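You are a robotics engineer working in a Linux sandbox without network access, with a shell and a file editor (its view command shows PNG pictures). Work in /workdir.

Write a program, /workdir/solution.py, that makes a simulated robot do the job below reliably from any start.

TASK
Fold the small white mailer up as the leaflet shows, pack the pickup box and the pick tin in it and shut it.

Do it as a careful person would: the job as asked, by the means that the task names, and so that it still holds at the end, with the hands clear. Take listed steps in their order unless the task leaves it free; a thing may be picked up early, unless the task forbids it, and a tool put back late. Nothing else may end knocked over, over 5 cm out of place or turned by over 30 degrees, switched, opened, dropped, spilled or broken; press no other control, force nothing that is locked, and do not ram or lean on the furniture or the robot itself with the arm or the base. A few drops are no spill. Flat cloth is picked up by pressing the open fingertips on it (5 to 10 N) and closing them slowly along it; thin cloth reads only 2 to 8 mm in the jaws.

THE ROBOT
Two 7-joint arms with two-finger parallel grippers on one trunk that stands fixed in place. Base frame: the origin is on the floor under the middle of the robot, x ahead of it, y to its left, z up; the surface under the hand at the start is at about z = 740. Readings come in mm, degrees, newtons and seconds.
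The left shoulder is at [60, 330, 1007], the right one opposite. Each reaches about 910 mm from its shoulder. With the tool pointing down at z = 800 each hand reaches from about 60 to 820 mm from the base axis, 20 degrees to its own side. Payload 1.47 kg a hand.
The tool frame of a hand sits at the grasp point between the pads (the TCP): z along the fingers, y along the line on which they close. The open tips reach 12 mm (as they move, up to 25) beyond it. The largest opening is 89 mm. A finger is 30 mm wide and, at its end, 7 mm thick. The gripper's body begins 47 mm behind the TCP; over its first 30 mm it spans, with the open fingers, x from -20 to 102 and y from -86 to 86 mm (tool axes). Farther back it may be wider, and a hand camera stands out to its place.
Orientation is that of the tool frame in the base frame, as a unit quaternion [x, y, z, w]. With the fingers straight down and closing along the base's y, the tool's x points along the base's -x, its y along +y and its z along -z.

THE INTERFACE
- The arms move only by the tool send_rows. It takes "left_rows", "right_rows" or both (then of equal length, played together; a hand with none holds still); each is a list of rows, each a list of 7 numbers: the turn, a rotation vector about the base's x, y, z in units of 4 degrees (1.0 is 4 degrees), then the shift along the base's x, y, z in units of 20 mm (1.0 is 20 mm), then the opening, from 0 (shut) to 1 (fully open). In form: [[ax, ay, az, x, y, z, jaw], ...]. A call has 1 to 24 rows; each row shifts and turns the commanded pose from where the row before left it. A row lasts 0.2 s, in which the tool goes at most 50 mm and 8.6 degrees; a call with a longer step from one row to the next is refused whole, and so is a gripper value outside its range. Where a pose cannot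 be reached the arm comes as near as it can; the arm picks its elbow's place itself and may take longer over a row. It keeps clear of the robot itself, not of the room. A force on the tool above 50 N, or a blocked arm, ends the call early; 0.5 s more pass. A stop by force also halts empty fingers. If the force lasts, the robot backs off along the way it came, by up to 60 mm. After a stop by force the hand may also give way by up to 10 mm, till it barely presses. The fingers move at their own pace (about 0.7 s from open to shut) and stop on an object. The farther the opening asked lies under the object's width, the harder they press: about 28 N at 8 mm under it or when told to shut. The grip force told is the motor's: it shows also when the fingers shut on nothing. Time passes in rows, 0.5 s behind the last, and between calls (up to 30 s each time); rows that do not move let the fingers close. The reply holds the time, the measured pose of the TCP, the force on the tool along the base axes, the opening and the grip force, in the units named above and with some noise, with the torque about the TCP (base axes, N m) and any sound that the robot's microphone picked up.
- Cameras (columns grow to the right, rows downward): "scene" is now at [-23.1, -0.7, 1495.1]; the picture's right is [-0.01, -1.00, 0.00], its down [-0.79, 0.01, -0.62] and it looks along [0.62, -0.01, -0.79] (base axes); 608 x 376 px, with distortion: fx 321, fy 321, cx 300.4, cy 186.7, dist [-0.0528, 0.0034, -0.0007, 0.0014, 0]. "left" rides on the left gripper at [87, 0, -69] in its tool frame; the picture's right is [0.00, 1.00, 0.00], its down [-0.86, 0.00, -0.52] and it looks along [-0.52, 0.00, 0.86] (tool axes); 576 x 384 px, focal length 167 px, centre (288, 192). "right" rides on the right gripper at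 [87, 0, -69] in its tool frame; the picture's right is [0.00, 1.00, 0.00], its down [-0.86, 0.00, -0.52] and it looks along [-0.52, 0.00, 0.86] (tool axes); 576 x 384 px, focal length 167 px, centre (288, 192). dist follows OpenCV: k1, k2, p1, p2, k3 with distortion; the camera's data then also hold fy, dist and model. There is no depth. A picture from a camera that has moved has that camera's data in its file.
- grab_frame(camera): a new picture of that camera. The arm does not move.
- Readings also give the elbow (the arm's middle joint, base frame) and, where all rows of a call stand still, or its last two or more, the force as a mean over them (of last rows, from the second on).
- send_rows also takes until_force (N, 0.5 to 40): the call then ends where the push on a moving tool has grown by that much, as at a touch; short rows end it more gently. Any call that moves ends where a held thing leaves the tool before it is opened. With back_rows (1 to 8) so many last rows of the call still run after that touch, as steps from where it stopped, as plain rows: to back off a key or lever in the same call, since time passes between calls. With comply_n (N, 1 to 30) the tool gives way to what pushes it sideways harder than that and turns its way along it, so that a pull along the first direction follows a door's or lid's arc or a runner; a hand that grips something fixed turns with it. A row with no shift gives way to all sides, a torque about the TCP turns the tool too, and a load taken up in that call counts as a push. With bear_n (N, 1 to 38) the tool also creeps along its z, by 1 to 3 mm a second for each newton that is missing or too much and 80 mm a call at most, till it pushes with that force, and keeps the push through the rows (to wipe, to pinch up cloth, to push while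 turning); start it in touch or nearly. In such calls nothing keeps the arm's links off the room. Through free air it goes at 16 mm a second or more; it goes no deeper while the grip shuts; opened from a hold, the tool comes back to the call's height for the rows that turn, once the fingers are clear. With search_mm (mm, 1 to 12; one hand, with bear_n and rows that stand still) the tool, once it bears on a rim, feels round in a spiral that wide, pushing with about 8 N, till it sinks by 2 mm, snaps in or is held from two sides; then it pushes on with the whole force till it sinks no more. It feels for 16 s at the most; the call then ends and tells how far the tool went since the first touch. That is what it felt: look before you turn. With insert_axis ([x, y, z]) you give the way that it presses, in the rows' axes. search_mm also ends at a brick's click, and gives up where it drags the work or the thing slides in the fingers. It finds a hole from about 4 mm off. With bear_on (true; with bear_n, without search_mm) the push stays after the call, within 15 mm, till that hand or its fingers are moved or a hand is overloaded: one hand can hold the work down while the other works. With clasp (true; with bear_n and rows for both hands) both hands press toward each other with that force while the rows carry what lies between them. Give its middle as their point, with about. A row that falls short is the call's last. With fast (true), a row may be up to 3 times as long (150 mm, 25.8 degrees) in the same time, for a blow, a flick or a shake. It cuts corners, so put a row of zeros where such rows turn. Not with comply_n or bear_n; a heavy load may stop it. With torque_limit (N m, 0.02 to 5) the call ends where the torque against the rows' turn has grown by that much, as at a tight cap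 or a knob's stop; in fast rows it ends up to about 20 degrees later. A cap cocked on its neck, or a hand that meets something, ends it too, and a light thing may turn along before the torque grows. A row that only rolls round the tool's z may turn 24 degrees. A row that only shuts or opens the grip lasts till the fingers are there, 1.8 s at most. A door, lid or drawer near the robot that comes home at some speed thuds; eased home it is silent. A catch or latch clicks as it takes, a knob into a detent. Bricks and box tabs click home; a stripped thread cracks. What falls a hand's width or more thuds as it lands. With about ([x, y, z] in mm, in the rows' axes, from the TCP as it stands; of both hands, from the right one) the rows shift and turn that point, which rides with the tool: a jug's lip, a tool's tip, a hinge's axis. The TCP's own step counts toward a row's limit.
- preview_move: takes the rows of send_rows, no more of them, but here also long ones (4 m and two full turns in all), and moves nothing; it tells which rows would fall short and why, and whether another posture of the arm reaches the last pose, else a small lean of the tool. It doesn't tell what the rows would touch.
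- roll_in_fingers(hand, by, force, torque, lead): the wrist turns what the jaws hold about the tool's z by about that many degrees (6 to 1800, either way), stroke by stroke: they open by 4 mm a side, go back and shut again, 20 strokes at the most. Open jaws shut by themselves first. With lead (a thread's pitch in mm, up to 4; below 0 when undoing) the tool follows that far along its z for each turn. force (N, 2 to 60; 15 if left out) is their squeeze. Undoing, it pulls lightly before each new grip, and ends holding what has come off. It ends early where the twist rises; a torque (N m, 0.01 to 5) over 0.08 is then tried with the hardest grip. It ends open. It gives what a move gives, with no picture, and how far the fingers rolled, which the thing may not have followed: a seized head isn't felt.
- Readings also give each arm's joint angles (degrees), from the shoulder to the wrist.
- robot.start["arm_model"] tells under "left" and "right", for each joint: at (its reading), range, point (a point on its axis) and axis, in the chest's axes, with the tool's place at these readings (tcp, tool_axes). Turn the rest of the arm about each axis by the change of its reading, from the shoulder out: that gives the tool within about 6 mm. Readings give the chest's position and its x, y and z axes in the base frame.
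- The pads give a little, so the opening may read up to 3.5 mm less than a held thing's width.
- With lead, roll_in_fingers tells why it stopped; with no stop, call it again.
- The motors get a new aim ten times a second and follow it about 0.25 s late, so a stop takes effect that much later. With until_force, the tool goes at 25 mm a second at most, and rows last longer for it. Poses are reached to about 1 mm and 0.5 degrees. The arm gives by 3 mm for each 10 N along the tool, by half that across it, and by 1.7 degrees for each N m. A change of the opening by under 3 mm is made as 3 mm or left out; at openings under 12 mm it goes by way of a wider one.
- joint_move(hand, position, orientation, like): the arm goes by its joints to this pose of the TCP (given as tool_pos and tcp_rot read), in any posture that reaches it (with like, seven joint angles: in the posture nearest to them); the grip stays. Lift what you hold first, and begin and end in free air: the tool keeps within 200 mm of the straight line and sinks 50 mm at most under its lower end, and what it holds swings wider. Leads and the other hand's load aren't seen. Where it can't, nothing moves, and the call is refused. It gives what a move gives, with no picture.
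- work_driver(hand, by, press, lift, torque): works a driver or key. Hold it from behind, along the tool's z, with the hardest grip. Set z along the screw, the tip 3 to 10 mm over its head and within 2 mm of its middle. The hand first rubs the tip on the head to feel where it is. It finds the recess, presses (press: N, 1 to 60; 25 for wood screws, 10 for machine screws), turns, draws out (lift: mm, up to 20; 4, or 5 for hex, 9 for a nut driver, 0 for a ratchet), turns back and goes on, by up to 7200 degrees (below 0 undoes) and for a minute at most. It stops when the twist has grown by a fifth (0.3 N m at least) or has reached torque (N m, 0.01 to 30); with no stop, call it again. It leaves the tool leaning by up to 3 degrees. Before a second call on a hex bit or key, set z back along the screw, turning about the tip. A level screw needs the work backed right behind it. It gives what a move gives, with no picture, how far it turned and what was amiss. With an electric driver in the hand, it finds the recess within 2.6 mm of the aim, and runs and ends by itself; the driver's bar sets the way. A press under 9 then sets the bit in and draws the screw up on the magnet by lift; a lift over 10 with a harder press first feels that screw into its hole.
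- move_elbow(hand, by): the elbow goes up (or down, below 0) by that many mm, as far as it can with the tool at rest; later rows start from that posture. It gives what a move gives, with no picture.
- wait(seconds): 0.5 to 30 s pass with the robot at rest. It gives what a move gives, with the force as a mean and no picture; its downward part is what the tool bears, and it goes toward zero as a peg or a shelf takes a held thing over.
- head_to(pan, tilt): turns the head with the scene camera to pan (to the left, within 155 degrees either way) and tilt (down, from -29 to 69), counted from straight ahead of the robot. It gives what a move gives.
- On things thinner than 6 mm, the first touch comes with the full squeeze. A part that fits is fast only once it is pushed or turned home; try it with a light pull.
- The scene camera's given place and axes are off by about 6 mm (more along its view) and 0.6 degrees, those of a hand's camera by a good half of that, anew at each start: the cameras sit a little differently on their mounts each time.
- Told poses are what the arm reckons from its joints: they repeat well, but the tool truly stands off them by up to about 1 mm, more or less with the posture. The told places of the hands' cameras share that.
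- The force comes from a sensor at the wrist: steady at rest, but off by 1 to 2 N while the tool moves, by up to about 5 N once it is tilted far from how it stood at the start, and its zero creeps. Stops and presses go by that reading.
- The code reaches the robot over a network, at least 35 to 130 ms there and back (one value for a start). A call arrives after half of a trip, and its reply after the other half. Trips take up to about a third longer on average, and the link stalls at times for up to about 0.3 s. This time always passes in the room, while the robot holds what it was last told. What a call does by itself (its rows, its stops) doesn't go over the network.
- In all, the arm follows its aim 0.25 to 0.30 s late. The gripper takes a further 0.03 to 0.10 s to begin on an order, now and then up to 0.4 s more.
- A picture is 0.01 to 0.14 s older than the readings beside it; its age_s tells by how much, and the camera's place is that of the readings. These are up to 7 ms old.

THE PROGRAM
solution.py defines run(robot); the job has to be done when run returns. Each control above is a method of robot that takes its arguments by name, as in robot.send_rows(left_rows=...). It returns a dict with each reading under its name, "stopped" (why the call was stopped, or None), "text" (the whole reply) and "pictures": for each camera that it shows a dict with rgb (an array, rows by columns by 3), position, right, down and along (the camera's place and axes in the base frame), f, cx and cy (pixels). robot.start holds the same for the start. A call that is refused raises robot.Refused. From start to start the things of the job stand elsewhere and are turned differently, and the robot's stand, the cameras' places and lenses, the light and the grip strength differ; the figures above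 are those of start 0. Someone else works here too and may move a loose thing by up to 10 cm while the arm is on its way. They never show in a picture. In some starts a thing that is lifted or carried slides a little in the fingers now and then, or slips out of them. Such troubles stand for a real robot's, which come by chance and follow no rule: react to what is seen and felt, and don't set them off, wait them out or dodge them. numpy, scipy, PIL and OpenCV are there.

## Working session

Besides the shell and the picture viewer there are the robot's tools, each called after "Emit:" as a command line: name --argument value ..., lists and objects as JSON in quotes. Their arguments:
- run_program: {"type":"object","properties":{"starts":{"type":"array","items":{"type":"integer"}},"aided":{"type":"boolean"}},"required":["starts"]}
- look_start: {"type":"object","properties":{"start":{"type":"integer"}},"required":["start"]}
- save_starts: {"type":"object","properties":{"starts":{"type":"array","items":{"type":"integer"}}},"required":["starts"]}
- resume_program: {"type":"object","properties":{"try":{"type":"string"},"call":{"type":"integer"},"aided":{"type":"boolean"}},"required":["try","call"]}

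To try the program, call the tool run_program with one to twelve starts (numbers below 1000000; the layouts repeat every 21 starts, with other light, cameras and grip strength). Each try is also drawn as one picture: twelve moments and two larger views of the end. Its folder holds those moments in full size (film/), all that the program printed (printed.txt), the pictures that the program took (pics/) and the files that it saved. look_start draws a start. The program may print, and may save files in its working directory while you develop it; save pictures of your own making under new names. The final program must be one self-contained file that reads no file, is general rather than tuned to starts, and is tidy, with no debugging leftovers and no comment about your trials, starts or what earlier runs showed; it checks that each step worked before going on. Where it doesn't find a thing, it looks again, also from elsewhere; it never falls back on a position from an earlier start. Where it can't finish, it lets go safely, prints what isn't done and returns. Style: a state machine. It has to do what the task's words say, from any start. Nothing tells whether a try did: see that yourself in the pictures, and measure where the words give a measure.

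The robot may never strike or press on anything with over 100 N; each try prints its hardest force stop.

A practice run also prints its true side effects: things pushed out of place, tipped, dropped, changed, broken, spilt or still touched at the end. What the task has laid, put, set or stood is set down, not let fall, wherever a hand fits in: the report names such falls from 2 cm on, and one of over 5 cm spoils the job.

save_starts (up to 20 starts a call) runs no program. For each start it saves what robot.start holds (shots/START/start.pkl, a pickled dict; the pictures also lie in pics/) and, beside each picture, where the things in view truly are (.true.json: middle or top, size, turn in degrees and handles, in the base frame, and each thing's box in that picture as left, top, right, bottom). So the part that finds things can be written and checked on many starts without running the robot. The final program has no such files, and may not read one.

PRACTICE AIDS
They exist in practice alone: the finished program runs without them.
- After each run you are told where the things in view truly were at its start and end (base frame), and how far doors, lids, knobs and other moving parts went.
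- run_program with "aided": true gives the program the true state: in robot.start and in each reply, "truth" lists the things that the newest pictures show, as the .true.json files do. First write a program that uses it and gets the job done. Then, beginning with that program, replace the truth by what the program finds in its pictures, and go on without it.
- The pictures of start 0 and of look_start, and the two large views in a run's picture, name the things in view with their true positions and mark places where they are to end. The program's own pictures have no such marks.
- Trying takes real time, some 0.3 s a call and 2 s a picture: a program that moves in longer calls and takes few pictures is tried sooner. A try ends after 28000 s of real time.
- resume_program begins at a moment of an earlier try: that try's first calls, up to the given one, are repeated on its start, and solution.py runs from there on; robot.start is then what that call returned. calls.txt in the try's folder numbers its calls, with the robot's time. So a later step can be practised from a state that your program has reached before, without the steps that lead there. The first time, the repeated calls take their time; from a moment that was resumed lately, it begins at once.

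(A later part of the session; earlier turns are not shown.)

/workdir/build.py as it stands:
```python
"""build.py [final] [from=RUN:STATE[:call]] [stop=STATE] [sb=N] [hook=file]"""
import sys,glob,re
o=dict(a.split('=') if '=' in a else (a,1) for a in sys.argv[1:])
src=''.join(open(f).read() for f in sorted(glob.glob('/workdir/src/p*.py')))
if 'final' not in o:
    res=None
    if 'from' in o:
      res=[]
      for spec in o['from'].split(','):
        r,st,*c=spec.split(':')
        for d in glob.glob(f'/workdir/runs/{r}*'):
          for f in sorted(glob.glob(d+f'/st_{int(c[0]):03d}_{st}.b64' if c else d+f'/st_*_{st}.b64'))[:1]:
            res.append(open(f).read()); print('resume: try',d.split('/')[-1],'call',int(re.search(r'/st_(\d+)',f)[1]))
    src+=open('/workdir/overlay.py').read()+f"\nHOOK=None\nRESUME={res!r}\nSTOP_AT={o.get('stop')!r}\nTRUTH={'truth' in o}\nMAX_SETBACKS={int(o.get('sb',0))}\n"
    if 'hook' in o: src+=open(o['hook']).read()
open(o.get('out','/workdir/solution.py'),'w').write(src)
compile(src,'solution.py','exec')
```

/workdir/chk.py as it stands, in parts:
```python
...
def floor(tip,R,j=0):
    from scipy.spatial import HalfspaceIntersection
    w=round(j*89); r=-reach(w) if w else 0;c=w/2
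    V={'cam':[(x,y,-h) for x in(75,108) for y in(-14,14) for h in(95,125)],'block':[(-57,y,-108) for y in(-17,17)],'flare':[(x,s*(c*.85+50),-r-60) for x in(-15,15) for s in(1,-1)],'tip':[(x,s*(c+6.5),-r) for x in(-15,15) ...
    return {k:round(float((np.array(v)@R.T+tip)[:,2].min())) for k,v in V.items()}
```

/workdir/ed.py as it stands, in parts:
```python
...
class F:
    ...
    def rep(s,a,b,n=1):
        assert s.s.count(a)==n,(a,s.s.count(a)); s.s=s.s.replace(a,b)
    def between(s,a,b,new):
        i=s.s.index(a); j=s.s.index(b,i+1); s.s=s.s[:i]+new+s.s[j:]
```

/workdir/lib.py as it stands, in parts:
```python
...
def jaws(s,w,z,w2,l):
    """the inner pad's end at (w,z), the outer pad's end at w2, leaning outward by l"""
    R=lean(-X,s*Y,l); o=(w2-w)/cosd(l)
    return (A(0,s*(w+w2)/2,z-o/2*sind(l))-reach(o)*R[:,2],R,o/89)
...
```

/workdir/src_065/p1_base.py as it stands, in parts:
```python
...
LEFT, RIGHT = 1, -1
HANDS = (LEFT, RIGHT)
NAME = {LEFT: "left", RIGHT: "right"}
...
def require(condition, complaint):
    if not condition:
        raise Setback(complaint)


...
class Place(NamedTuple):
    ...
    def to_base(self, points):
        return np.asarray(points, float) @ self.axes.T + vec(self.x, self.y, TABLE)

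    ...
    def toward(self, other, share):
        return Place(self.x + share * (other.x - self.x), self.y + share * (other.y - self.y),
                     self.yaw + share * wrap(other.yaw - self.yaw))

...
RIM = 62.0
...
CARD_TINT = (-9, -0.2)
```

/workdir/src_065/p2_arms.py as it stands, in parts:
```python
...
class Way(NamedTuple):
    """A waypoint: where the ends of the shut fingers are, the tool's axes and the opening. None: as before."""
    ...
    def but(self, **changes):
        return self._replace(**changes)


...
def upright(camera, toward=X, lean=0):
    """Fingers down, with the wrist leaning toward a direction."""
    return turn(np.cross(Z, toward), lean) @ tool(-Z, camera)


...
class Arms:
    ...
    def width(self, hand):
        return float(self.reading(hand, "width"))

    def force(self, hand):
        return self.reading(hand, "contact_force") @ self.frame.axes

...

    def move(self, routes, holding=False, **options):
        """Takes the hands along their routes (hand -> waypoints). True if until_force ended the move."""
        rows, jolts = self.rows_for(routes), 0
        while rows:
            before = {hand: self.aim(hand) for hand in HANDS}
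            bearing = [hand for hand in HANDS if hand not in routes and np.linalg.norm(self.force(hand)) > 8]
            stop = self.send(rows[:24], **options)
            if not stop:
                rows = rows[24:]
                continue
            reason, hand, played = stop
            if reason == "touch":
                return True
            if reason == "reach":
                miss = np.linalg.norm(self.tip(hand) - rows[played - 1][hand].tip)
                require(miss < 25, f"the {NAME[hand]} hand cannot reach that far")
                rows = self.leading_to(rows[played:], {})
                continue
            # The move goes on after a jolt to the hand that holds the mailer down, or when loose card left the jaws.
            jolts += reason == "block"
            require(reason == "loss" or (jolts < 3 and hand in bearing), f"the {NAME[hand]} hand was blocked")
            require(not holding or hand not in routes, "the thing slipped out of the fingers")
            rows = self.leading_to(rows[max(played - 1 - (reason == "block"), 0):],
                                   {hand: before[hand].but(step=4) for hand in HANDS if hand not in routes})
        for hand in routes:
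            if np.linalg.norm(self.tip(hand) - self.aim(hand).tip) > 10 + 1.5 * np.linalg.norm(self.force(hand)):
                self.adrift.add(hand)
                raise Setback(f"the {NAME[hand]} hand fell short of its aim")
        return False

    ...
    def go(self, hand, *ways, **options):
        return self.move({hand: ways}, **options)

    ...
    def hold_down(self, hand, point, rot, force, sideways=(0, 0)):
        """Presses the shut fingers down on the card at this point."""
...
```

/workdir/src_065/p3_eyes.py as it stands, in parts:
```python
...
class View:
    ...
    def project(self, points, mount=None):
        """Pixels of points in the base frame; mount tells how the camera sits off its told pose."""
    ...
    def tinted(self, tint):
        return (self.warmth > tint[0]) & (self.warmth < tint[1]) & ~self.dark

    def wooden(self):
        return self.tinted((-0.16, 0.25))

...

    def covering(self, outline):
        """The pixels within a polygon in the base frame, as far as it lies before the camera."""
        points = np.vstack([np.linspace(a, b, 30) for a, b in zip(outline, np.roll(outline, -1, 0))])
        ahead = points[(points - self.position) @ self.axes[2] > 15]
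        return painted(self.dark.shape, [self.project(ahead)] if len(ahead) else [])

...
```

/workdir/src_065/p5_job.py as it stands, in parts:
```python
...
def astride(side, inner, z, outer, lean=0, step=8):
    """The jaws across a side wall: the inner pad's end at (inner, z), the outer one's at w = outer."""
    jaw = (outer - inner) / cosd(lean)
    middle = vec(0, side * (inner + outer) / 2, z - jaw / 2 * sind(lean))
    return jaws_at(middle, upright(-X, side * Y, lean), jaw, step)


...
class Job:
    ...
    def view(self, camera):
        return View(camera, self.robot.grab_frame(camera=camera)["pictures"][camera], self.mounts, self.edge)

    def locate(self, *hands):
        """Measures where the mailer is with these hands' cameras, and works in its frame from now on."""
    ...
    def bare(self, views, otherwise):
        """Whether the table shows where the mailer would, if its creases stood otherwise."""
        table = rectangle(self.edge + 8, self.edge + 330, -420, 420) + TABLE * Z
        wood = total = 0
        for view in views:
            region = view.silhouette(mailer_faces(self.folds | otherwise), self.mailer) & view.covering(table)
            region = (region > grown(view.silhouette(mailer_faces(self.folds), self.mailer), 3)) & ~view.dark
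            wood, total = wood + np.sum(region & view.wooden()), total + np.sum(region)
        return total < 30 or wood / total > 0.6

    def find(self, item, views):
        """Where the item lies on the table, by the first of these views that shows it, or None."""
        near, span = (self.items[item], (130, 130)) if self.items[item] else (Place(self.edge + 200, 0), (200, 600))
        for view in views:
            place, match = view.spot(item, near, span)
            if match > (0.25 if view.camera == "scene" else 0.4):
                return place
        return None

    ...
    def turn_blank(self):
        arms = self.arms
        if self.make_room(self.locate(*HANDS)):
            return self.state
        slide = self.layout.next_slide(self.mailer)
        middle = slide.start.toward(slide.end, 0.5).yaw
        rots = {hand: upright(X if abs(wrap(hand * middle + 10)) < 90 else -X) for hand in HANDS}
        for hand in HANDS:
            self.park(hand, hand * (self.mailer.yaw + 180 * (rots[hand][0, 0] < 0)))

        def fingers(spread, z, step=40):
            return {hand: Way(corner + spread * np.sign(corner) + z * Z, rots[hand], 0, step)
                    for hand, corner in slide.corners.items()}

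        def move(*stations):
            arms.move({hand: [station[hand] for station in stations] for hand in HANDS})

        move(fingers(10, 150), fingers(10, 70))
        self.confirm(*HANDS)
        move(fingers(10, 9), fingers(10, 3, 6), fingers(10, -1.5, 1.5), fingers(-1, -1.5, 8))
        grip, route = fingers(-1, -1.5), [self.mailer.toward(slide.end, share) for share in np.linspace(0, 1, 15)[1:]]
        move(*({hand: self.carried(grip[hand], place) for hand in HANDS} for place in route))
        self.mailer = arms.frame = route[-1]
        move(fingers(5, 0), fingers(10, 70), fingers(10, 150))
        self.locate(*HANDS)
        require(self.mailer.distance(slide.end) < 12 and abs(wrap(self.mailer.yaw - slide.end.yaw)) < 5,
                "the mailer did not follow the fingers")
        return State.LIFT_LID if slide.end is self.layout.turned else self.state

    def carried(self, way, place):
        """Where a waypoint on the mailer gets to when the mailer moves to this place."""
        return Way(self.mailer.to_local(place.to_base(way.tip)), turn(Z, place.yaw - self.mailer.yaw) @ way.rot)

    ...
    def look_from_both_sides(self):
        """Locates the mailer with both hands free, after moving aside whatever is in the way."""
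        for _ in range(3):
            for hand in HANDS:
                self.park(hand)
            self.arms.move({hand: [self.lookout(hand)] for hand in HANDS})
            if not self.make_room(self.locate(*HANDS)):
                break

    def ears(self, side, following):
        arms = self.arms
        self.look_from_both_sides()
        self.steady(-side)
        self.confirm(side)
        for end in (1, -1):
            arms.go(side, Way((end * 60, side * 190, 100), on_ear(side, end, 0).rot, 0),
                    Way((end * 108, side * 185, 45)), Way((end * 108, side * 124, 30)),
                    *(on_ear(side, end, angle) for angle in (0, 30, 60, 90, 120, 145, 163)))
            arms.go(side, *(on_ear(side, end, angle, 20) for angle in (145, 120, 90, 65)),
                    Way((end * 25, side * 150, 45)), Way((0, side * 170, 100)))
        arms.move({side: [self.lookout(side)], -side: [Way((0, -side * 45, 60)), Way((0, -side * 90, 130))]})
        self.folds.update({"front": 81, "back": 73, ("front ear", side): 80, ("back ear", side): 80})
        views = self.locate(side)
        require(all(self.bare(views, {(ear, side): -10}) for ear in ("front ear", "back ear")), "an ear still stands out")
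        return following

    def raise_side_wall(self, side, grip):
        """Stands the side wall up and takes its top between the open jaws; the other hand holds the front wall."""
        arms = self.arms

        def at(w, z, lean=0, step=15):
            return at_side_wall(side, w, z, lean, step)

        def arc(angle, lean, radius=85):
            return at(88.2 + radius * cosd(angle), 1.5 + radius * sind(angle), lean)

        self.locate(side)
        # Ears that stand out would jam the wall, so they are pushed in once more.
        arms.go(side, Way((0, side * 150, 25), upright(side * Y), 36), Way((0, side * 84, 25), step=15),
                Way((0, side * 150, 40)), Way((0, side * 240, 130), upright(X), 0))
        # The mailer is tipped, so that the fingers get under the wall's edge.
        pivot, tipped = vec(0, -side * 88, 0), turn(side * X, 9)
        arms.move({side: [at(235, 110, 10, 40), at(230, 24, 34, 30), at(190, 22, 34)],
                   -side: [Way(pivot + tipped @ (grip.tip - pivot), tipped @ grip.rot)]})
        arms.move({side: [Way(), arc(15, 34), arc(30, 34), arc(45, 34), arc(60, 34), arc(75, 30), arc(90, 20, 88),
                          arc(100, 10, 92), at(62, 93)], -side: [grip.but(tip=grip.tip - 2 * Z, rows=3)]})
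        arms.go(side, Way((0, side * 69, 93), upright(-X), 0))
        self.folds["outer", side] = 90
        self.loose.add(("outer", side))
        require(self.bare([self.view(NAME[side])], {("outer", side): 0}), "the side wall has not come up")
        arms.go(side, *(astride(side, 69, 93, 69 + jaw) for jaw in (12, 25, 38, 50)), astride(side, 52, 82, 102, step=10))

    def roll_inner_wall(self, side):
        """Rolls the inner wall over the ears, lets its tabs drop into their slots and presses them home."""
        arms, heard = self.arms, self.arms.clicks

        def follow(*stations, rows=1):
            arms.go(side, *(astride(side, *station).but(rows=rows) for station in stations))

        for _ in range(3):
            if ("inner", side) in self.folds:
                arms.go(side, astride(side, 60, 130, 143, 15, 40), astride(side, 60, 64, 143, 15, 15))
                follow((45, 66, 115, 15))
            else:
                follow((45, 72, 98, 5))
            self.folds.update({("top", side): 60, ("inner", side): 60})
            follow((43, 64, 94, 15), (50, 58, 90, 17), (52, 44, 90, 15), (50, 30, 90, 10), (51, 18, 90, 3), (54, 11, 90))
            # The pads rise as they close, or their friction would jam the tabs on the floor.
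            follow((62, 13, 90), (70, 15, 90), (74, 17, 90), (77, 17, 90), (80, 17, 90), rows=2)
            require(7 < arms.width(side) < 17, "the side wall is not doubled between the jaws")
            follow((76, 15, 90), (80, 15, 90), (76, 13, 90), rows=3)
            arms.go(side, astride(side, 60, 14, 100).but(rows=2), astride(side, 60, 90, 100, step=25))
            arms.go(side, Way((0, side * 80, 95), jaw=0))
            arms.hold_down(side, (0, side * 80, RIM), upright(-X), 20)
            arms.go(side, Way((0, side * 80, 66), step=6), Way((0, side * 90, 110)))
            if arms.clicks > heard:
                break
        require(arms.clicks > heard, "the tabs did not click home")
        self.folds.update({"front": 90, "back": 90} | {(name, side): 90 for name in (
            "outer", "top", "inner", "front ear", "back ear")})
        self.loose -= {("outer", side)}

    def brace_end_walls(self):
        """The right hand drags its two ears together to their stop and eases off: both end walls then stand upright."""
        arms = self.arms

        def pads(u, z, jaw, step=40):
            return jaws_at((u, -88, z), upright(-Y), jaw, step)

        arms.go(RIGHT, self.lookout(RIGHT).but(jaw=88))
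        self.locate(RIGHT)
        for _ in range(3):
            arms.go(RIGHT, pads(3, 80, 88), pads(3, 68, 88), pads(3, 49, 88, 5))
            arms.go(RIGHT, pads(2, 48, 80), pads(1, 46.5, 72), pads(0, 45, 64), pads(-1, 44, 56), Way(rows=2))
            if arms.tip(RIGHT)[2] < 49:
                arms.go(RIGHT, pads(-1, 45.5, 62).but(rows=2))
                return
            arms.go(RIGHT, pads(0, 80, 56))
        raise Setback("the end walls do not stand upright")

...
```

View /workdir/v/a.png

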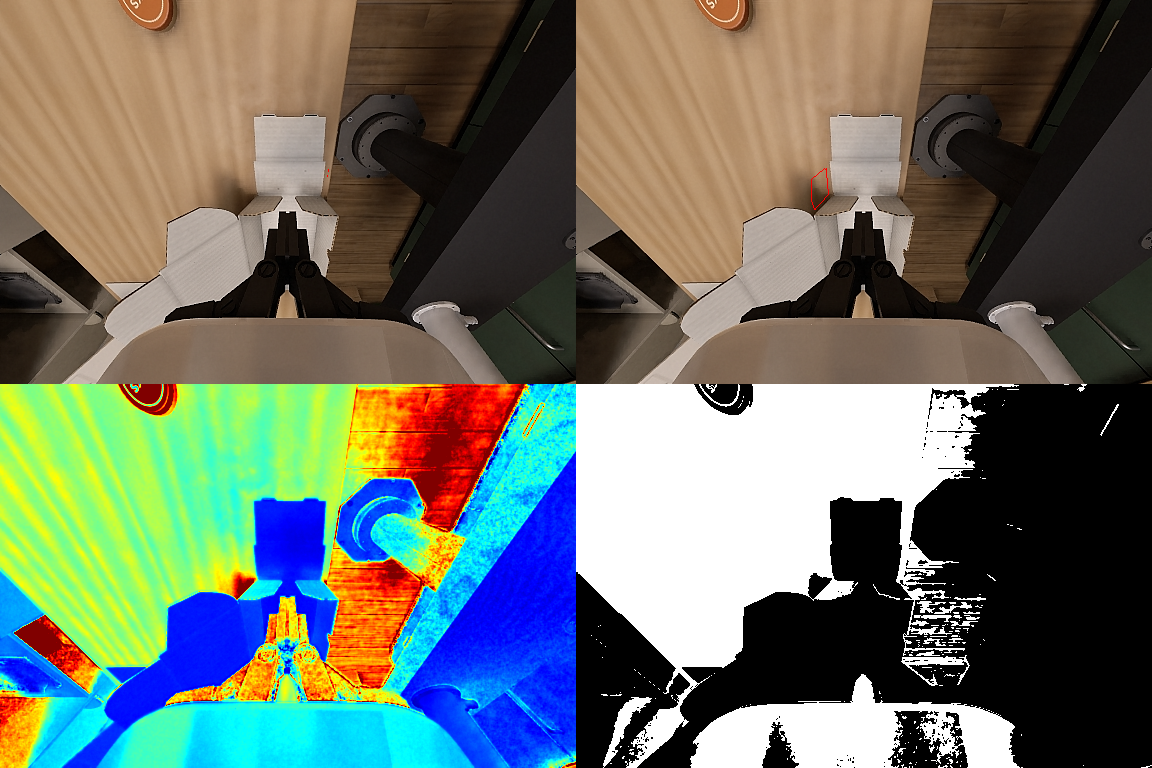

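```bash
cd /workdir && cat ed.py && python3 - <<'E'
from ed import *
with F('p2') as f:
    f.rep('''            # The move goes on after a jolt to the hand that holds the mailer down, or when loose card left the jaws.
            jolts += reason == "block"
            require(reason == "loss" or (jolts < 3 and hand in bearing), f"the {NAME[hand]} hand was blocked")
''','''            # The move goes on after a jolt to a hand that rubs on the work, or when loose card left the jaws.
            jolts += reason == "block"
            rubbing = hand in bearing or (grazing and np.linalg.norm(self.force(hand)) < 12)
            require(reason == "loss" or (jolts < 3 and rubbing), f"the {NAME[hand]} hand was blocked")
''')
    f.rep('def move(self, routes, holding=False, **options):','def move(self, routes, holding=False, grazing=False, **options):')
with F('p3') as f:
    f.rep('''    def covering(self, outline):''','''    def shows_whole(self, item, place):
        pixels = self.project(place.to_base(item.faces[0].corners))
        return bool((pixels > 10).all() and (pixels < np.subtract(self.dark.shape[::-1], 10)).all())

    def covering(self, outline):''')
with F('p5') as f:
    f.rep('''            wood, total = wood + np.sum(region & view.wooden()), total + np.sum(region)
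        return total < 30 or wood / total > 0.6''','''            card, total = card + np.sum(region & view.tinted(CARD_TINT)), total + np.sum(region)
        return total < 30 or card / total < 0.35''')
    f.rep('wood = total = 0','card = total = 0')
    f.rep('''if match > (0.25 if view.camera == "scene" else 0.4):''','''if match > (0.25 if view.camera == "scene" else 0.4) and view.shows_whole(item, place):''')
    f.rep('''        def move(*stations):
            arms.move({hand: [station[hand] for station in stations] for hand in HANDS})
''','''        def move(*stations, **options):
            arms.move({hand: [station[hand] for station in stations] for hand in HANDS}, **options)
''')
    f.rep('''        move(fingers(10, 9), fingers(10, 3, 6), fingers(10, -1.5, 1.5), fingers(-1, -1.5, 8))
        grip, route = fingers(-1, -1.5), [self.mailer.toward(slide.end, share) for share in np.linspace(0, 1, 15)[1:]]
        move(*({hand: self.carried(grip[hand], place) for hand in HANDS} for place in route))
''','''        move(fingers(10, 9), fingers(10, 3, 6), fingers(3, 1.5, 4), fingers(3, -0.7, 1))
        grip, route = fingers(-1, -0.7, 3), [self.mailer.toward(slide.end, share) for share in np.linspace(0, 1, 15)[1:]]
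        move(grip, *({hand: self.carried(grip[hand], place) for hand in HANDS} for place in route), grazing=True)
''')
    f.rep('''        self.locate(side)
        # Ears that stand out would jam the wall, so they are pushed in once more.
        arms.go(side, Way((0, side * 150, 25), upright(side * Y), 36), Way((0, side * 84, 25), step=15),
                Way((0, side * 150, 40)), Way((0, side * 240, 130), upright(X), 0))
''','''        self.locate(side)
        if ("outer", side) not in self.folds:
            self.nudge_ears(side)
        arms.go(side, Way((0, side * 240, 130), upright(X), 0))
''')
    f.rep('''    def raise_side_wall(self, side, grip):''','''    def nudge_ears(self, side):
        """Pushes both ears in as far as they will stay, since an ear that stands out jams the side wall."""
        self.arms.go(side, Way((0, side * 150, 25), upright(side * Y), 36), Way((0, side * 84, 25), step=15),
                     Way((0, side * 150, 40)))

    def raise_side_wall(self, side, grip):''')
    f.between('''        for _ in range(3):
            if ("inner", side) in self.folds:''','''        require(arms.clicks > heard, "the tabs did not click home")''','''        if ("inner", side) in self.folds:  # The wall may have sprung half open again.
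            arms.go(side, astride(side, 60, 140, 135, 30, 40), astride(side, 60, 88, 135, 30, 15))
            follow((20, 88, 94, 30))
        else:
            follow((45, 72, 98, 5))
        self.folds.update({("top", side): 60, ("inner", side): 60})
        follow((43, 64, 94, 15), (50, 58, 90, 17), (52, 44, 90, 15), (50, 30, 90, 10), (51, 18, 90, 3), (54, 11, 90))
        # The pads rise as they close, or their friction would jam the tabs on the floor.
        follow((62, 13, 90), (70, 15, 90), (74, 17, 90), (78, 17, 90), (82, 17, 88), (82, 17, 88), rows=2)
        require(7 < arms.width(side) < 13, "the side wall is not doubled between the jaws")
        follow((82, 14, 88), (76, 14, 90), (82, 14, 88), (82, 11, 88), (76, 11, 90), rows=3)
        arms.go(side, astride(side, 60, 14, 100).but(rows=2), astride(side, 60, 90, 100, step=25))
        arms.go(side, Way((0, side * 80, 95), jaw=0))
        arms.hold_down(side, (0, side * 80, RIM), upright(-X), 20)
        arms.go(side, Way((0, side * 80, 66), step=6), Way((0, side * 90, 110)))
''')
    f.rep('''        self.locate(RIGHT)
        for _ in range(3):
            arms.go(RIGHT, pads(3, 80, 88),''','''        self.locate(RIGHT)
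        self.nudge_ears(RIGHT)
        arms.go(RIGHT, Way((0, -150, 80), jaw=88))
        for _ in range(3):
            arms.go(RIGHT, pads(3, 80, 88),''')
E
sed -n '/def roll_inner_wall/,/def left_wall/p' src/p5_job.py
```

```text
"""helper for edits: from ed import *; with F('p5') as f: f.rep(a,b)"""
import glob
class F:
    def __init__(s,k): s.p=glob.glob(f'/workdir/src/{k}*.py')[0]; s.s=open(s.p).read()
    def __enter__(s): return s
    def __exit__(s,t,*a):
        if t is None: open(s.p,'w').write(s.s)
    def rep(s,a,b,n=1):
        assert s.s.count(a)==n,(a,s.s.count(a)); s.s=s.s.replace(a,b)
    def between(s,a,b,new):
        i=s.s.index(a); j=s.s.index(b,i+1); s.s=s.s[:i]+new+s.s[j:]
    def roll_inner_wall(self, side):
        """Rolls the inner wall over the ears, lets its tabs drop into their slots and presses them home."""
        arms, heard = self.arms, self.arms.clicks

        def follow(*stations, rows=1):
            arms.go(side, *(astride(side, *station).but(rows=rows) for station in stations))

        if ("inner", side) in self.folds:  # The wall may have sprung half open again.
            arms.go(side, astride(side, 60, 140, 135, 30, 40), astride(side, 60, 88, 135, 30, 15))
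            follow((20, 88, 94, 30))
        else:
            follow((45, 72, 98, 5))
        self.folds.update({("top", side): 60, ("inner", side): 60})
        follow((43, 64, 94, 15), (50, 58, 90, 17), (52, 44, 90, 15), (50, 30, 90, 10), (51, 18, 90, 3), (54, 11, 90))
        # The pads rise as they close, or their friction would jam the tabs on the floor.
        follow((62, 13, 90), (70, 15, 90), (74, 17, 90), (78, 17, 90), (82, 17, 88), (82, 17, 88), rows=2)
        require(7 < arms.width(side) < 13, "the side wall is not doubled between the jaws")
        follow((82, 14, 88), (76, 14, 90), (82, 14, 88), (82, 11, 88), (76, 11, 90), rows=3)
        arms.go(side, astride(side, 60, 14, 100).but(rows=2), astride(side, 60, 90, 100, step=25))
        arms.go(side, Way((0, side * 80, 95), jaw=0))
        arms.hold_down(side, (0, side * 80, RIM), upright(-X), 20)
        arms.go(side, Way((0, side * 80, 66), step=6), Way((0, side * 90, 110)))
        require(arms.clicks > heard, "the tabs did not click home")
        self.folds.update({"front": 90, "back": 90} | {(name, side): 90 for name in (
            "outer", "top", "inner", "front ear", "back ear")})
        self.loose -= {("outer", side)}

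    def brace_end_walls(self):
        """The right hand drags its two ears together to their stop and eases off: both end walls then stand upright."""
        arms = self.arms

        def pads(u, z, jaw, step=40):
            return jaws_at((u, -88, z), upright(-Y), jaw, step)

        arms.go(RIGHT, self.lookout(RIGHT).but(jaw=88))
        self.locate(RIGHT)
        self.nudge_ears(RIGHT)
        arms.go(RIGHT, Way((0, -150, 80), jaw=88))
        for _ in range(3):
            arms.go(RIGHT, pads(3, 80, 88), pads(3, 68, 88), pads(3, 49, 88, 5))
            arms.go(RIGHT, pads(2, 48, 80), pads(1, 46.5, 72), pads(0, 45, 64), pads(-1, 44, 56), Way(rows=2))
            if arms.tip(RIGHT)[2] < 49:
                arms.go(RIGHT, pads(-1, 45.5, 62).but(rows=2))
                return
            arms.go(RIGHT, pads(0, 80, 56))
        raise Setback("the end walls do not stand upright")

    def left_wall(self):
```

```bash
cd /workdir && python3 - <<'E'
from ed import *
with F('p5') as f:
    f.rep('''        self.nudge_ears(RIGHT)
        arms.go(RIGHT, Way((0, -150, 80), jaw=88))
''','')
    f.rep('''                    Way((end * 25, side * 150, 45)), Way((0, side * 170, 100)))
''','''                    Way((end * 25, side * 150, 45)), Way((0, side * 170, 100)))
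        self.nudge_ears(side)
''')
    f.rep('''    def nudge_ears(self, side):
        """Pushes both ears in as far as they will stay, since an ear that stands out jams the side wall."""
        self.arms.go(side, Way((0, side * 150, 25), upright(side * Y), 36), Way((0, side * 84, 25), step=15),
                     Way((0, side * 150, 40)))

''','')
    f.rep('''    def ears(self, side, following):''','''    def nudge_ears(self, side):
        """Pushes both ears in as far as they will stay, since an ear that stands out jams the side wall."""
        self.arms.go(side, Way((0, side * 150, 25), upright(side * Y), 36), Way((0, side * 84, 25), step=15),
                     Way((0, side * 150, 40)))

    def ears(self, side, following):''')
E
python3 build.py sb=2 && timeout 300 python3 mock.py 3 4 | grep -v "crease.*arms close\|jump\|^The mailer\|shut_lid.*close\|near end [0-6]$"
```

```text
start 3 edge 436 turned [514.  75. -80.] square [500.   0.   0.] t 529 calls 236 pics 50
   moved pickup box in TURN_BLANK to [ 515.  320. -112.]
start 4 edge 340 turned [455.  30. -80.] square [480.   0.   0.] t 577 calls 258 pics 60
```

Emit:
run_program --starts '[3,4,10,11,15,1,2,5,6,7,8,9]' --aided true

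```text
start 3: the program ran to its end; ended at 544 s after 283 calls; force stops 0; side effects: none; picture: runs/066_start3/film.png
truly, at the start (base frame, mm): small white mailer middle [604.0, -25.0, 741.0], turned -84.0 degrees; pickup box middle [601.0, 291.0, 749.0], turned -113.0 degrees; small white mailer inside top [608.0, -24.0, 743.0], turned -84.0 degrees; pick tin middle [610.0, -289.0, 748.0], turned 17.0 degrees; small white mailer right front ear middle [534.0, -141.0, 741.0], turned to -0.0 degrees (shut 90.0, open 0.0); small white mailer right inner wall middle [623.0, -207.0, 741.0], turned to 0.0 degrees (shut 90.0, open 0.0); small white mailer right wall top middle [620.0, -175.0, 741.0], turned to 0.0 degrees (shut 90.0, open 0.0); small white mailer right outer wall middle [616.0, -142.0, 741.0], turned to -0.0 degrees (shut 90.0, open 0.0); small white mailer front wall middle [521.0, -33.0, 741.0], turned to 0.0 degrees (shut 90.0, open 0.0); small white mailer left front ear middle [511.0, 75.0, 741.0], turned to -0.0 degrees (shut 90.0, open 0.0); small white mailer right back ear middle [697.0, -124.0, 741.0], turned to 0.0 degrees (shut 90.0, open 0.0); small white mailer left inner wall middle [585.0, 158.0, 741.0], turned to 0.0 degrees (shut 90.0, open 0.0); small white mailer left wall top middle [588.0, 125.0, 741.0], turned to 0.0 degrees (shut 90.0, open 0.0); small white mailer left outer wall middle [591.0, 93.0, 741.0], turned to -0.0 degrees (shut 90.0, open 0.0); small white mailer back wall middle [687.0, -16.0, 741.0], turned to -0.0 degrees (shut 90.0, open 0.0); lamp jewel middle [498.0, -180.0, 585.0], turned -90.0 degrees
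truly, at the end (base frame, mm): small white mailer right wall top middle [490.0, -75.0, 800.0], turned to 90.7 degrees (shut 90.0, open 0.0); small white mailer left wall top middle [493.0, 95.0, 800.0], turned to 93.2 degrees (shut 90.0, open 0.0); small white mailer left outer wall middle [493.0, 99.0, 771.0], turned to 89.5 degrees (shut 90.0, open 0.0); small white mailer right outer wall middle [490.0, -78.0, 771.0], turned to 89.5 degrees (shut 90.0, open 0.0); small white mailer left lid wing middle [493.0, 87.0, 777.0], turned to 89.9 degrees (shut 90.0, open 0.0); small white mailer right inner wall middle [490.0, -71.0, 771.0], turned to 88.6 degrees (shut 90.0, open 0.0); small white mailer left inner wall middle [493.0, 91.0, 771.0], turned to 86.1 degrees (shut 90.0, open 0.0); small white mailer lid middle [492.0, 10.0, 798.0], turned to 91.3 degrees (shut 90.0, open 0.0); small white mailer front wall middle [437.0, 11.0, 771.0], turned to 89.2 degrees (shut 90.0, open 0.0); preamp valve middle [498.0, 275.0, 608.0], turned -81.0 degrees; preamp valve middle [498.0, 195.0, 608.0], turned -102.0 degrees; lamp jewel middle [498.0, -180.0, 585.0], turned -90.0 degrees; preamp valve middle [498.0, 115.0, 608.0], turned -82.0 degrees
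truly, parts that move: small white mailer right front ear turns from 90 (shut) to 0 (open) degrees: -0 at the start, -45.6 to 154.9 on the way, 89.5 at the end; small white mailer right inner wall turns from 90 (shut) to 0 (open) degrees: 0 at the start, 0 to 109.9 on the way, 88.6 at the end; small white mailer right wall top turns from 90 (shut) to 0 (open) degrees: 0 at the start, 0 to 98.6 on the way, 90.7 at the end; small white mailer right outer wall turns from 90 (shut) to 0 (open) degrees: -0 at the start, -1.4 to 90.4 on the way, 89.5 at the end; small white mailer front wall turns from 90 (shut) to 0 (open) degrees: 0 at the start, 0 to 152.4 on the way, 89.2 at the end; small white mailer left front ear turns from 90 (shut) to 0 (open) degrees: -0 at the start, -45.6 to 155.1 on the way, 89.5 at the end; small white mailer right back ear turns from 90 (shut) to 0 (open) degrees: 0 at the start, -37.1 to 151 on the way, 89.5 at the end; small white mailer left inner wall turns from 90 (shut) to 0 (open) degrees: 0 at the start, 0 to 109.6 on the way, 86.1 at the end
The mailer is folded, packed and shut.
end t 544.3 calls 283 ro=90 rbe=90 T=88 L=91 B=91 F=90 lbe=90 rfe=90 lfe=90 lo=90 li=86 lt=94 rw=90 ri=89 rt=91 lw=90

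start 4: the program ran to its end; ended at 567 s after 299 calls; force stops 1, the hardest at 50 N; side effects: none; picture: runs/066_start4/film.png
truly, at the start (base frame, mm): small white mailer middle [460.0, -77.0, 741.0], turned -69.0 degrees; pickup box middle [501.0, 240.0, 749.0], turned -112.0 degrees; small white mailer inside top [464.0, -75.0, 743.0], turned -69.0 degrees; pick tin middle [542.0, -350.0, 748.0], turned 16.0 degrees; small white mailer right front ear middle [421.0, -207.0, 741.0], turned to -0.0 degrees (shut 90.0, open 0.0); small white mailer right outer wall middle [502.0, -187.0, 741.0], turned to -0.0 degrees (shut 90.0, open 0.0); small white mailer right wall top middle [513.0, -218.0, 741.0], turned to 0.0 degrees (shut 90.0, open 0.0); small white mailer front wall middle [382.0, -106.0, 741.0], turned to 0.0 degrees (shut 90.0, open 0.0); small white mailer left inner wall middle [395.0, 95.0, 741.0], turned to 0.0 degrees (shut 90.0, open 0.0); small white mailer left wall top middle [407.0, 65.0, 741.0], turned to 0.0 degrees (shut 90.0, open 0.0); small white mailer right inner wall middle [525.0, -248.0, 741.0], turned to 0.0 degrees (shut 90.0, open 0.0); small white mailer left outer wall middle [418.0, 34.0, 741.0], turned to -0.0 degrees (shut 90.0, open 0.0); small white mailer left front ear middle [345.0, -4.0, 741.0], turned to -0.0 degrees (shut 90.0, open 0.0); small white mailer left back ear middle [498.0, 54.0, 741.0], turned to 0.0 degrees (shut 90.0, open 0.0); small white mailer right back ear middle [575.0, -149.0, 741.0], turned to 0.0 degrees (shut 90.0, open 0.0); small white mailer back wall middle [538.0, -47.0, 741.0], turned to -0.0 degrees (shut 90.0, open 0.0)
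truly, at the end (base frame, mm): small white mailer right wall top middle [468.0, -77.0, 801.0], turned to 89.4 degrees (shut 90.0, open 0.0); small white mailer left wall top middle [469.0, 93.0, 800.0], turned to 93.4 degrees (shut 90.0, open 0.0); small white mailer left outer wall middle [469.0, 96.0, 771.0], turned to 89.5 degrees (shut 90.0, open 0.0); small white mailer right outer wall middle [468.0, -81.0, 771.0], turned to 89.5 degrees (shut 90.0, open 0.0); small white mailer left lid wing middle [470.0, 85.0, 777.0], turned to 89.8 degrees (shut 90.0, open 0.0); small white mailer right inner wall middle [468.0, -74.0, 772.0], turned to 89.9 degrees (shut 90.0, open 0.0); small white mailer left inner wall middle [469.0, 89.0, 771.0], turned to 85.9 degrees (shut 90.0, open 0.0); small white mailer lid middle [469.0, 8.0, 798.0], turned to 91.3 degrees (shut 90.0, open 0.0); small white mailer front wall middle [414.0, 8.0, 771.0], turned to 89.2 degrees (shut 90.0, open 0.0); mailer leaflet middle [726.0, 375.0, 873.0], turned -102.0 degrees; small white mailer back wall middle [522.0, 7.0, 771.0], turned to 91.2 degrees (shut 90.0, open 0.0)
truly, parts that move: small white mailer right front ear turns from 90 (shut) to 0 (open) degrees: -0 at the start, -52.2 to 156.3 on the way, 89.5 at the end; small white mailer right outer wall turns from 90 (shut) to 0 (open) degrees: -0 at the start, -0.2 to 90.4 on the way, 89.5 at the end; small white mailer right wall top turns from 90 (shut) to 0 (open) degrees: 0 at the start, 0 to 98.8 on the way, 89.4 at the end; small white mailer front wall turns from 90 (shut) to 0 (open) degrees: 0 at the start, 0 to 154.3 on the way, 89.2 at the end; small white mailer left inner wall turns from 90 (shut) to 0 (open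) degrees: 0 at the start, 0 to 109.9 on the way, 85.9 at the end; small white mailer left wall top turns from 90 (shut) to 0 (open) degrees: 0 at the start, 0 to 98.6 on the way, 93.4 at the end; small white mailer right inner wall turns from 90 (shut) to 0 (open) degrees: 0 at the start, 0 to 109.2 on the way, 89.9 at the end; small white mailer left outer wall turns from 90 (shut) to 0 (open) degrees: -0 at the start, -0 to 90.5 on the way, 89.5 at the end
The mailer is folded, packed and shut.
end t 567.4 calls 299 lfe=90 T=88 L=91 B=91 F=90 lbe=90 rbe=90 rfe=90 ro=90 rt=89 li=86 lt=94 lo=90 rw=94 ri=90 lw=90

start 10: the program ran to its end; ended at 583 s after 299 calls; force stops 0; side effects: none; picture: runs/066_start10/film.png
truly, at the start (base frame, mm): small white mailer middle [592.0, -48.0, 741.0], turned -119.0 degrees; pickup box middle [627.0, 282.0, 749.0], turned -71.0 degrees; small white mailer inside top [596.0, -50.0, 743.0], turned -119.0 degrees; pick tin middle [619.0, -276.0, 748.0], turned 34.0 degrees; small white mailer left front ear middle [573.0, 86.0, 741.0], turned to -0.0 degrees (shut 90.0, open 0.0); small white mailer front wall middle [519.0, -8.0, 741.0], turned to 0.0 degrees (shut 90.0, open 0.0); small white mailer left outer wall middle [649.0, 55.0, 741.0], turned to -0.0 degrees (shut 90.0, open 0.0); small white mailer left wall top middle [665.0, 84.0, 741.0], turned to 0.0 degrees (shut 90.0, open 0.0); small white mailer right front ear middle [468.0, -104.0, 741.0], turned to -0.0 degrees (shut 90.0, open 0.0); small white mailer left inner wall middle [681.0, 112.0, 741.0], turned to 0.0 degrees (shut 90.0, open 0.0); small white mailer right outer wall middle [535.0, -152.0, 741.0], turned to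 -0.0 degrees (shut 90.0, open 0.0); small white mailer left back ear middle [717.0, 7.0, 741.0], turned to 0.0 degrees (shut 90.0, open 0.0); preamp valve middle [498.0, 115.0, 608.0], turned -82.0 degrees; small white mailer back wall middle [666.0, -89.0, 741.0], turned to -0.0 degrees (shut 90.0, open 0.0); preamp valve middle [498.0, 195.0, 608.0], turned -102.0 degrees; small white mailer right wall top middle [519.0, -180.0, 741.0], turned to 0.0 degrees (shut 90.0, open 0.0)
truly, at the end (base frame, mm): small white mailer right wall top middle [484.0, -78.0, 801.0], turned to 88.9 degrees (shut 90.0, open 0.0); small white mailer left wall top middle [486.0, 93.0, 801.0], turned to 90.1 degrees (shut 90.0, open 0.0); small white mailer right lid wing middle [481.0, -69.0, 786.0], turned to 92.2 degrees (shut 90.0, open 0.0); small white mailer left lid wing middle [483.0, 84.0, 786.0], turned to 90.3 degrees (shut 90.0, open 0.0); small white mailer right outer wall middle [484.0, -81.0, 771.0], turned to 89.5 degrees (shut 90.0, open 0.0); small white mailer left outer wall middle [486.0, 96.0, 771.0], turned to 89.5 degrees (shut 90.0, open 0.0); small white mailer right inner wall middle [484.0, -74.0, 772.0], turned to 90.4 degrees (shut 90.0, open 0.0); small white mailer left inner wall middle [486.0, 89.0, 772.0], turned to 89.2 degrees (shut 90.0, open 0.0); small white mailer lid middle [486.0, 7.0, 808.0], turned to 80.8 degrees (shut 90.0, open 0.0); small white mailer tuck flap middle [434.0, 8.0, 789.0], turned to 97.7 degrees (shut 90.0, open 0.0); small white mailer front wall middle [431.0, 8.0, 771.0], turned to 89.6 degrees (shut 90.0, open 0.0); preamp valve middle [498.0, 275.0, 608.0], turned -81.0 degrees; preamp valve middle [498.0,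 195.0, 608.0], turned -102.0 degrees; lamp jewel middle [498.0, -180.0, 585.0], turned -90.0 degrees; preamp valve middle [498.0, 115.0, 608.0], turned -82.0 degrees
truly, parts that move: small white mailer left front ear turns from 90 (shut) to 0 (open) degrees: -0 at the start, -49.7 to 158.5 on the way, 89.5 at the end; small white mailer front wall turns from 90 (shut) to 0 (open) degrees: 0 at the start, 0 to 153.6 on the way, 89.6 at the end; small white mailer left outer wall turns from 90 (shut) to 0 (open) degrees: -0 at the start, -0 to 90.5 on the way, 89.5 at the end; small white mailer left wall top turns from 90 (shut) to 0 (open) degrees: 0 at the start, 0 to 98.6 on the way, 90.1 at the end; small white mailer right front ear turns from 90 (shut) to 0 (open) degrees: -0 at the start, -49.7 to 153.8 on the way, 89.5 at the end; small white mailer left inner wall turns from 90 (shut) to 0 (open) degrees: 0 at the start, 0 to 109.5 on the way, 89.2 at the end; small white mailer right outer wall turns from 90 (shut) to 0 (open) degrees: -0 at the start, -1 to 90.4 on the way, 89.5 at the end; small white mailer left back ear turns from 90 (shut) to 0 (open) degrees: 0 at the start, -43.4 to 150.9 on the way, 89.5 at the end
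The mailer is folded, packed and shut.
end t 583.3 calls 299 rbe=90 ro=90 T=98 L=81 B=91 F=90 lbe=90 rfe=90 lfe=90 li=89 lt=90 lo=90 rw=92 ri=90 rt=89 lw=90

start 11: the program ran to its end; ended at 605 s after 327 calls; force stops 3, the hardest at 50 N; side effects: none; picture: runs/066_start11/film.png
truly, at the start (base frame, mm): small white mailer middle [477.0, 61.0, 741.0], turned -75.0 degrees; pickup box middle [517.0, 435.0, 749.0], turned -95.0 degrees; small white mailer inside top [481.0, 62.0, 743.0], turned -75.0 degrees; pick tin middle [517.0, -207.0, 748.0], turned 10.0 degrees; small white mailer right front ear middle [426.0, -66.0, 741.0], turned to -0.0 degrees (shut 90.0, open 0.0); small white mailer front wall middle [397.0, 39.0, 741.0], turned to 0.0 degrees (shut 90.0, open 0.0); small white mailer right outer wall middle [508.0, -53.0, 741.0], turned to -0.0 degrees (shut 90.0, open 0.0); small white mailer right wall top middle [517.0, -85.0, 741.0], turned to 0.0 degrees (shut 90.0, open 0.0); small white mailer right inner wall middle [525.0, -116.0, 741.0], turned to 0.0 degrees (shut 90.0, open 0.0); small white mailer right back ear middle [585.0, -23.0, 741.0], turned to 0.0 degrees (shut 90.0, open 0.0); small white mailer left front ear middle [369.0, 144.0, 741.0], turned to -0.0 degrees (shut 90.0, open 0.0); small white mailer back wall middle [558.0, 82.0, 741.0], turned to -0.0 degrees (shut 90.0, open 0.0); small white mailer left outer wall middle [446.0, 174.0, 741.0], turned to -0.0 degrees (shut 90.0, open 0.0); amplifier chassis middle [470.0, 605.0, 624.0], turned -90.0 degrees; small white mailer left wall top middle [438.0, 206.0, 741.0], turned to 0.0 degrees (shut 90.0, open 0.0); small white mailer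 right lid wing middle [663.0, 9.0, 741.0], turned to 0.0 degrees (shut 90.0, open 0.0)
truly, at the end (base frame, mm): small white mailer right wall top middle [455.0, -76.0, 801.0], turned to 87.7 degrees (shut 90.0, open 0.0); small white mailer left wall top middle [457.0, 94.0, 800.0], turned to 91.4 degrees (shut 90.0, open 0.0); small white mailer right lid wing middle [453.0, -68.0, 786.0], turned to 90.8 degrees (shut 90.0, open 0.0); small white mailer left lid wing middle [454.0, 85.0, 786.0], turned to 91.9 degrees (shut 90.0, open 0.0); small white mailer right outer wall middle [455.0, -80.0, 771.0], turned to 89.5 degrees (shut 90.0, open 0.0); small white mailer left outer wall middle [457.0, 97.0, 771.0], turned to 89.5 degrees (shut 90.0, open 0.0); small white mailer lid middle [457.0, 9.0, 808.0], turned to 80.8 degrees (shut 90.0, open 0.0); small white mailer tuck flap middle [405.0, 9.0, 789.0], turned to 97.7 degrees (shut 90.0, open 0.0); small white mailer front wall middle [402.0, 9.0, 771.0], turned to 89.7 degrees (shut 90.0, open 0.0); mailer leaflet middle [741.0, 490.0, 873.0], turned -96.0 degrees; valve tray middle [475.0, 295.0, 579.0], turned -90.0 degrees
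truly, parts that move: small white mailer right front ear turns from 90 (shut) to 0 (open) degrees: -0 at the start, -57.7 to 156.7 on the way, 89.5 at the end; small white mailer front wall turns from 90 (shut) to 0 (open) degrees: 0 at the start, 0 to 155.8 on the way, 89.7 at the end; small white mailer right outer wall turns from 90 (shut) to 0 (open) degrees: -0 at the start, -0.1 to 90.4 on the way, 89.5 at the end; small white mailer right wall top turns from 90 (shut) to 0 (open) degrees: 0 at the start, -0.3 to 98.8 on the way, 87.7 at the end; small white mailer right inner wall turns from 90 (shut) to 0 (open) degrees: 0 at the start, -0.2 to 108.5 on the way, 91.6 at the end; small white mailer right back ear turns from 90 (shut) to 0 (open) degrees: 0 at the start, -27.8 to 149.9 on the way, 89.5 at the end; small white mailer left front ear turns from 90 (shut) to 0 (open) degrees: -0 at the start, -57.7 to 155.3 on the way, 89.5 at the end; small white mailer back wall turns from 90 (shut) to 0 (open) degrees: -0 at the start, -0 to 147.4 on the way, 91.3 at the end
call 45 TURN_BLANK: the mailer did not follow the fingers
The mailer is folded, packed and shut.
end t 604.7 calls 327 T=98 L=81 B=91 F=90 rbe=90 lbe=90 rfe=90 lfe=90 ro=90 li=88 lt=92 lo=90 rw=91 ri=92 rt=88 lw=92

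start 15: the program ran to its end; ended at 606 s after 305 calls; force stops 1, the hardest at 50 N; side effects: none; picture: runs/066_start15/film.png
truly, at the start (base frame, mm): small white mailer middle [492.0, -144.0, 741.0], turned -53.0 degrees; pickup box middle [542.0, 209.0, 749.0], turned -119.0 degrees; small white mailer inside top [495.0, -142.0, 743.0], turned -53.0 degrees; pick tin middle [509.0, -405.0, 748.0], turned 17.0 degrees; small white mailer left back ear middle [491.0, -8.0, 741.0], turned to 0.0 degrees (shut 90.0, open 0.0); small white mailer left inner wall middle [381.0, 1.0, 741.0], turned to 0.0 degrees (shut 90.0, open 0.0); small white mailer left lid wing middle [564.0, 35.0, 741.0], turned to 0.0 degrees (shut 90.0, open 0.0); small white mailer left wall top middle [400.0, -25.0, 741.0], turned to 0.0 degrees (shut 90.0, open 0.0); small white mailer left outer wall middle [420.0, -51.0, 741.0], turned to -0.0 degrees (shut 90.0, open 0.0); small white mailer front wall middle [426.0, -195.0, 741.0], turned to 0.0 degrees (shut 90.0, open 0.0); small white mailer right front ear middle [493.0, -281.0, 741.0], turned to -0.0 degrees (shut 90.0, open 0.0); small white mailer back wall middle [559.0, -94.0, 741.0], turned to -0.0 degrees (shut 90.0, open 0.0); small white mailer lid middle [624.0, -44.0, 741.0], turned to -0.0 degrees (shut 90.0, open 0.0); small white mailer left front ear middle [361.0, -108.0, 741.0], turned to -0.0 degrees (shut 90.0, open 0.0); small white mailer tuck flap middle [686.0, 3.0, 741.0], turned to -0.0 degrees (shut 90.0, open 0.0); small white mailer right outer wall middle [564.0, -238.0, 741.0], turned to -0.0 degrees (shut 90.0, open 0.0)
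truly, at the end (base frame, mm): small white mailer right wall top middle [472.0, -76.0, 801.0], turned to 85.1 degrees (shut 90.0, open 0.0); small white mailer left wall top middle [472.0, 94.0, 800.0], turned to 90.8 degrees (shut 90.0, open 0.0); small white mailer right outer wall middle [472.0, -80.0, 771.0], turned to 89.5 degrees (shut 90.0, open 0.0); small white mailer left outer wall middle [472.0, 97.0, 771.0], turned to 89.5 degrees (shut 90.0, open 0.0); small white mailer right inner wall middle [472.0, -72.0, 772.0], turned to 94.2 degrees (shut 90.0, open 0.0); small white mailer left lid wing middle [473.0, 86.0, 777.0], turned to 89.0 degrees (shut 90.0, open 0.0); small white mailer left inner wall middle [472.0, 90.0, 771.0], turned to 88.6 degrees (shut 90.0, open 0.0); small white mailer lid middle [472.0, 9.0, 798.0], turned to 91.3 degrees (shut 90.0, open 0.0); small white mailer front wall middle [418.0, 9.0, 771.0], turned to 89.2 degrees (shut 90.0, open 0.0); small white mailer back wall middle [526.0, 9.0, 771.0], turned to 91.2 degrees (shut 90.0, open 0.0); mailer leaflet middle [760.0, 296.0, 873.0], turned -86.0 degrees; amplifier chassis middle [470.0, 405.0, 624.0], turned -90.0 degrees; fittings tray middle [475.0, -200.0, 578.0], turned -90.0 degrees
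truly, parts that move: small white mailer left back ear turns from 90 (shut) to 0 (open) degrees: 0 at the start, -43.5 to 150.7 on the way, 89.5 at the end; small white mailer left inner wall turns from 90 (shut) to 0 (open) degrees: 0 at the start, 0 to 110 on the way, 88.6 at the end; small white mailer left lid wing turns from 90 (shut) to 0 (open) degrees: 0 at the start, -0.2 to 172 on the way, 89 at the end; small white mailer left wall top turns from 90 (shut) to 0 (open) degrees: 0 at the start, -0.1 to 97.8 on the way, 90.8 at the end; small white mailer left outer wall turns from 90 (shut) to 0 (open) degrees: -0 at the start, -0 to 90.5 on the way, 89.5 at the end; small white mailer front wall turns from 90 (shut) to 0 (open) degrees: 0 at the start, 0 to 152.1 on the way, 89.2 at the end; small white mailer right front ear turns from 90 (shut) to 0 (open) degrees: -0 at the start, -44.3 to 153.6 on the way, 89.5 at the end; small white mailer back wall turns from 90 (shut) to 0 (open) degrees: -0 at the start, -0 to 151.8 on the way, 91.2 at the end
The mailer is folded, packed and shut.
end t 605.6 calls 305 T=88 L=91 B=91 F=89 lbe=90 rbe=90 rfe=90 lfe=89 ro=90 li=88 lt=91 lo=90 rw=92 ri=94 rt=85 lw=89

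start 1: the program ran to its end; ended at 608 s after 296 calls; force stops 0; side effects: none; picture: runs/066_start1/film.png
truly, at the start (base frame, mm): small white mailer middle [601.0, -127.0, 741.0], turned -80.0 degrees; pickup box middle [706.0, 223.0, 749.0], turned -77.0 degrees; small white mailer inside top [605.0, -126.0, 743.0], turned -80.0 degrees; pick tin middle [650.0, -378.0, 748.0], turned 11.0 degrees; small white mailer left front ear middle [501.0, -34.0, 741.0], turned to -0.0 degrees (shut 90.0, open 0.0); small white mailer right front ear middle [539.0, -248.0, 741.0], turned to -0.0 degrees (shut 90.0, open 0.0); small white mailer front wall middle [519.0, -141.0, 741.0], turned to 0.0 degrees (shut 90.0, open 0.0); small white mailer left inner wall middle [569.0, 54.0, 741.0], turned to 0.0 degrees (shut 90.0, open 0.0); small white mailer left wall top middle [575.0, 22.0, 741.0], turned to 0.0 degrees (shut 90.0, open 0.0); small white mailer left outer wall middle [581.0, -11.0, 741.0], turned to -0.0 degrees (shut 90.0, open 0.0); small white mailer right outer wall middle [622.0, -243.0, 741.0], turned to -0.0 degrees (shut 90.0, open 0.0); small white mailer right wall top middle [627.0, -275.0, 741.0], turned to 0.0 degrees (shut 90.0, open 0.0); small white mailer right inner wall middle [633.0, -307.0, 741.0], turned to 0.0 degrees (shut 90.0, open 0.0); small white mailer left back ear middle [663.0, -6.0, 741.0], turned to 0.0 degrees (shut 90.0, open 0.0)
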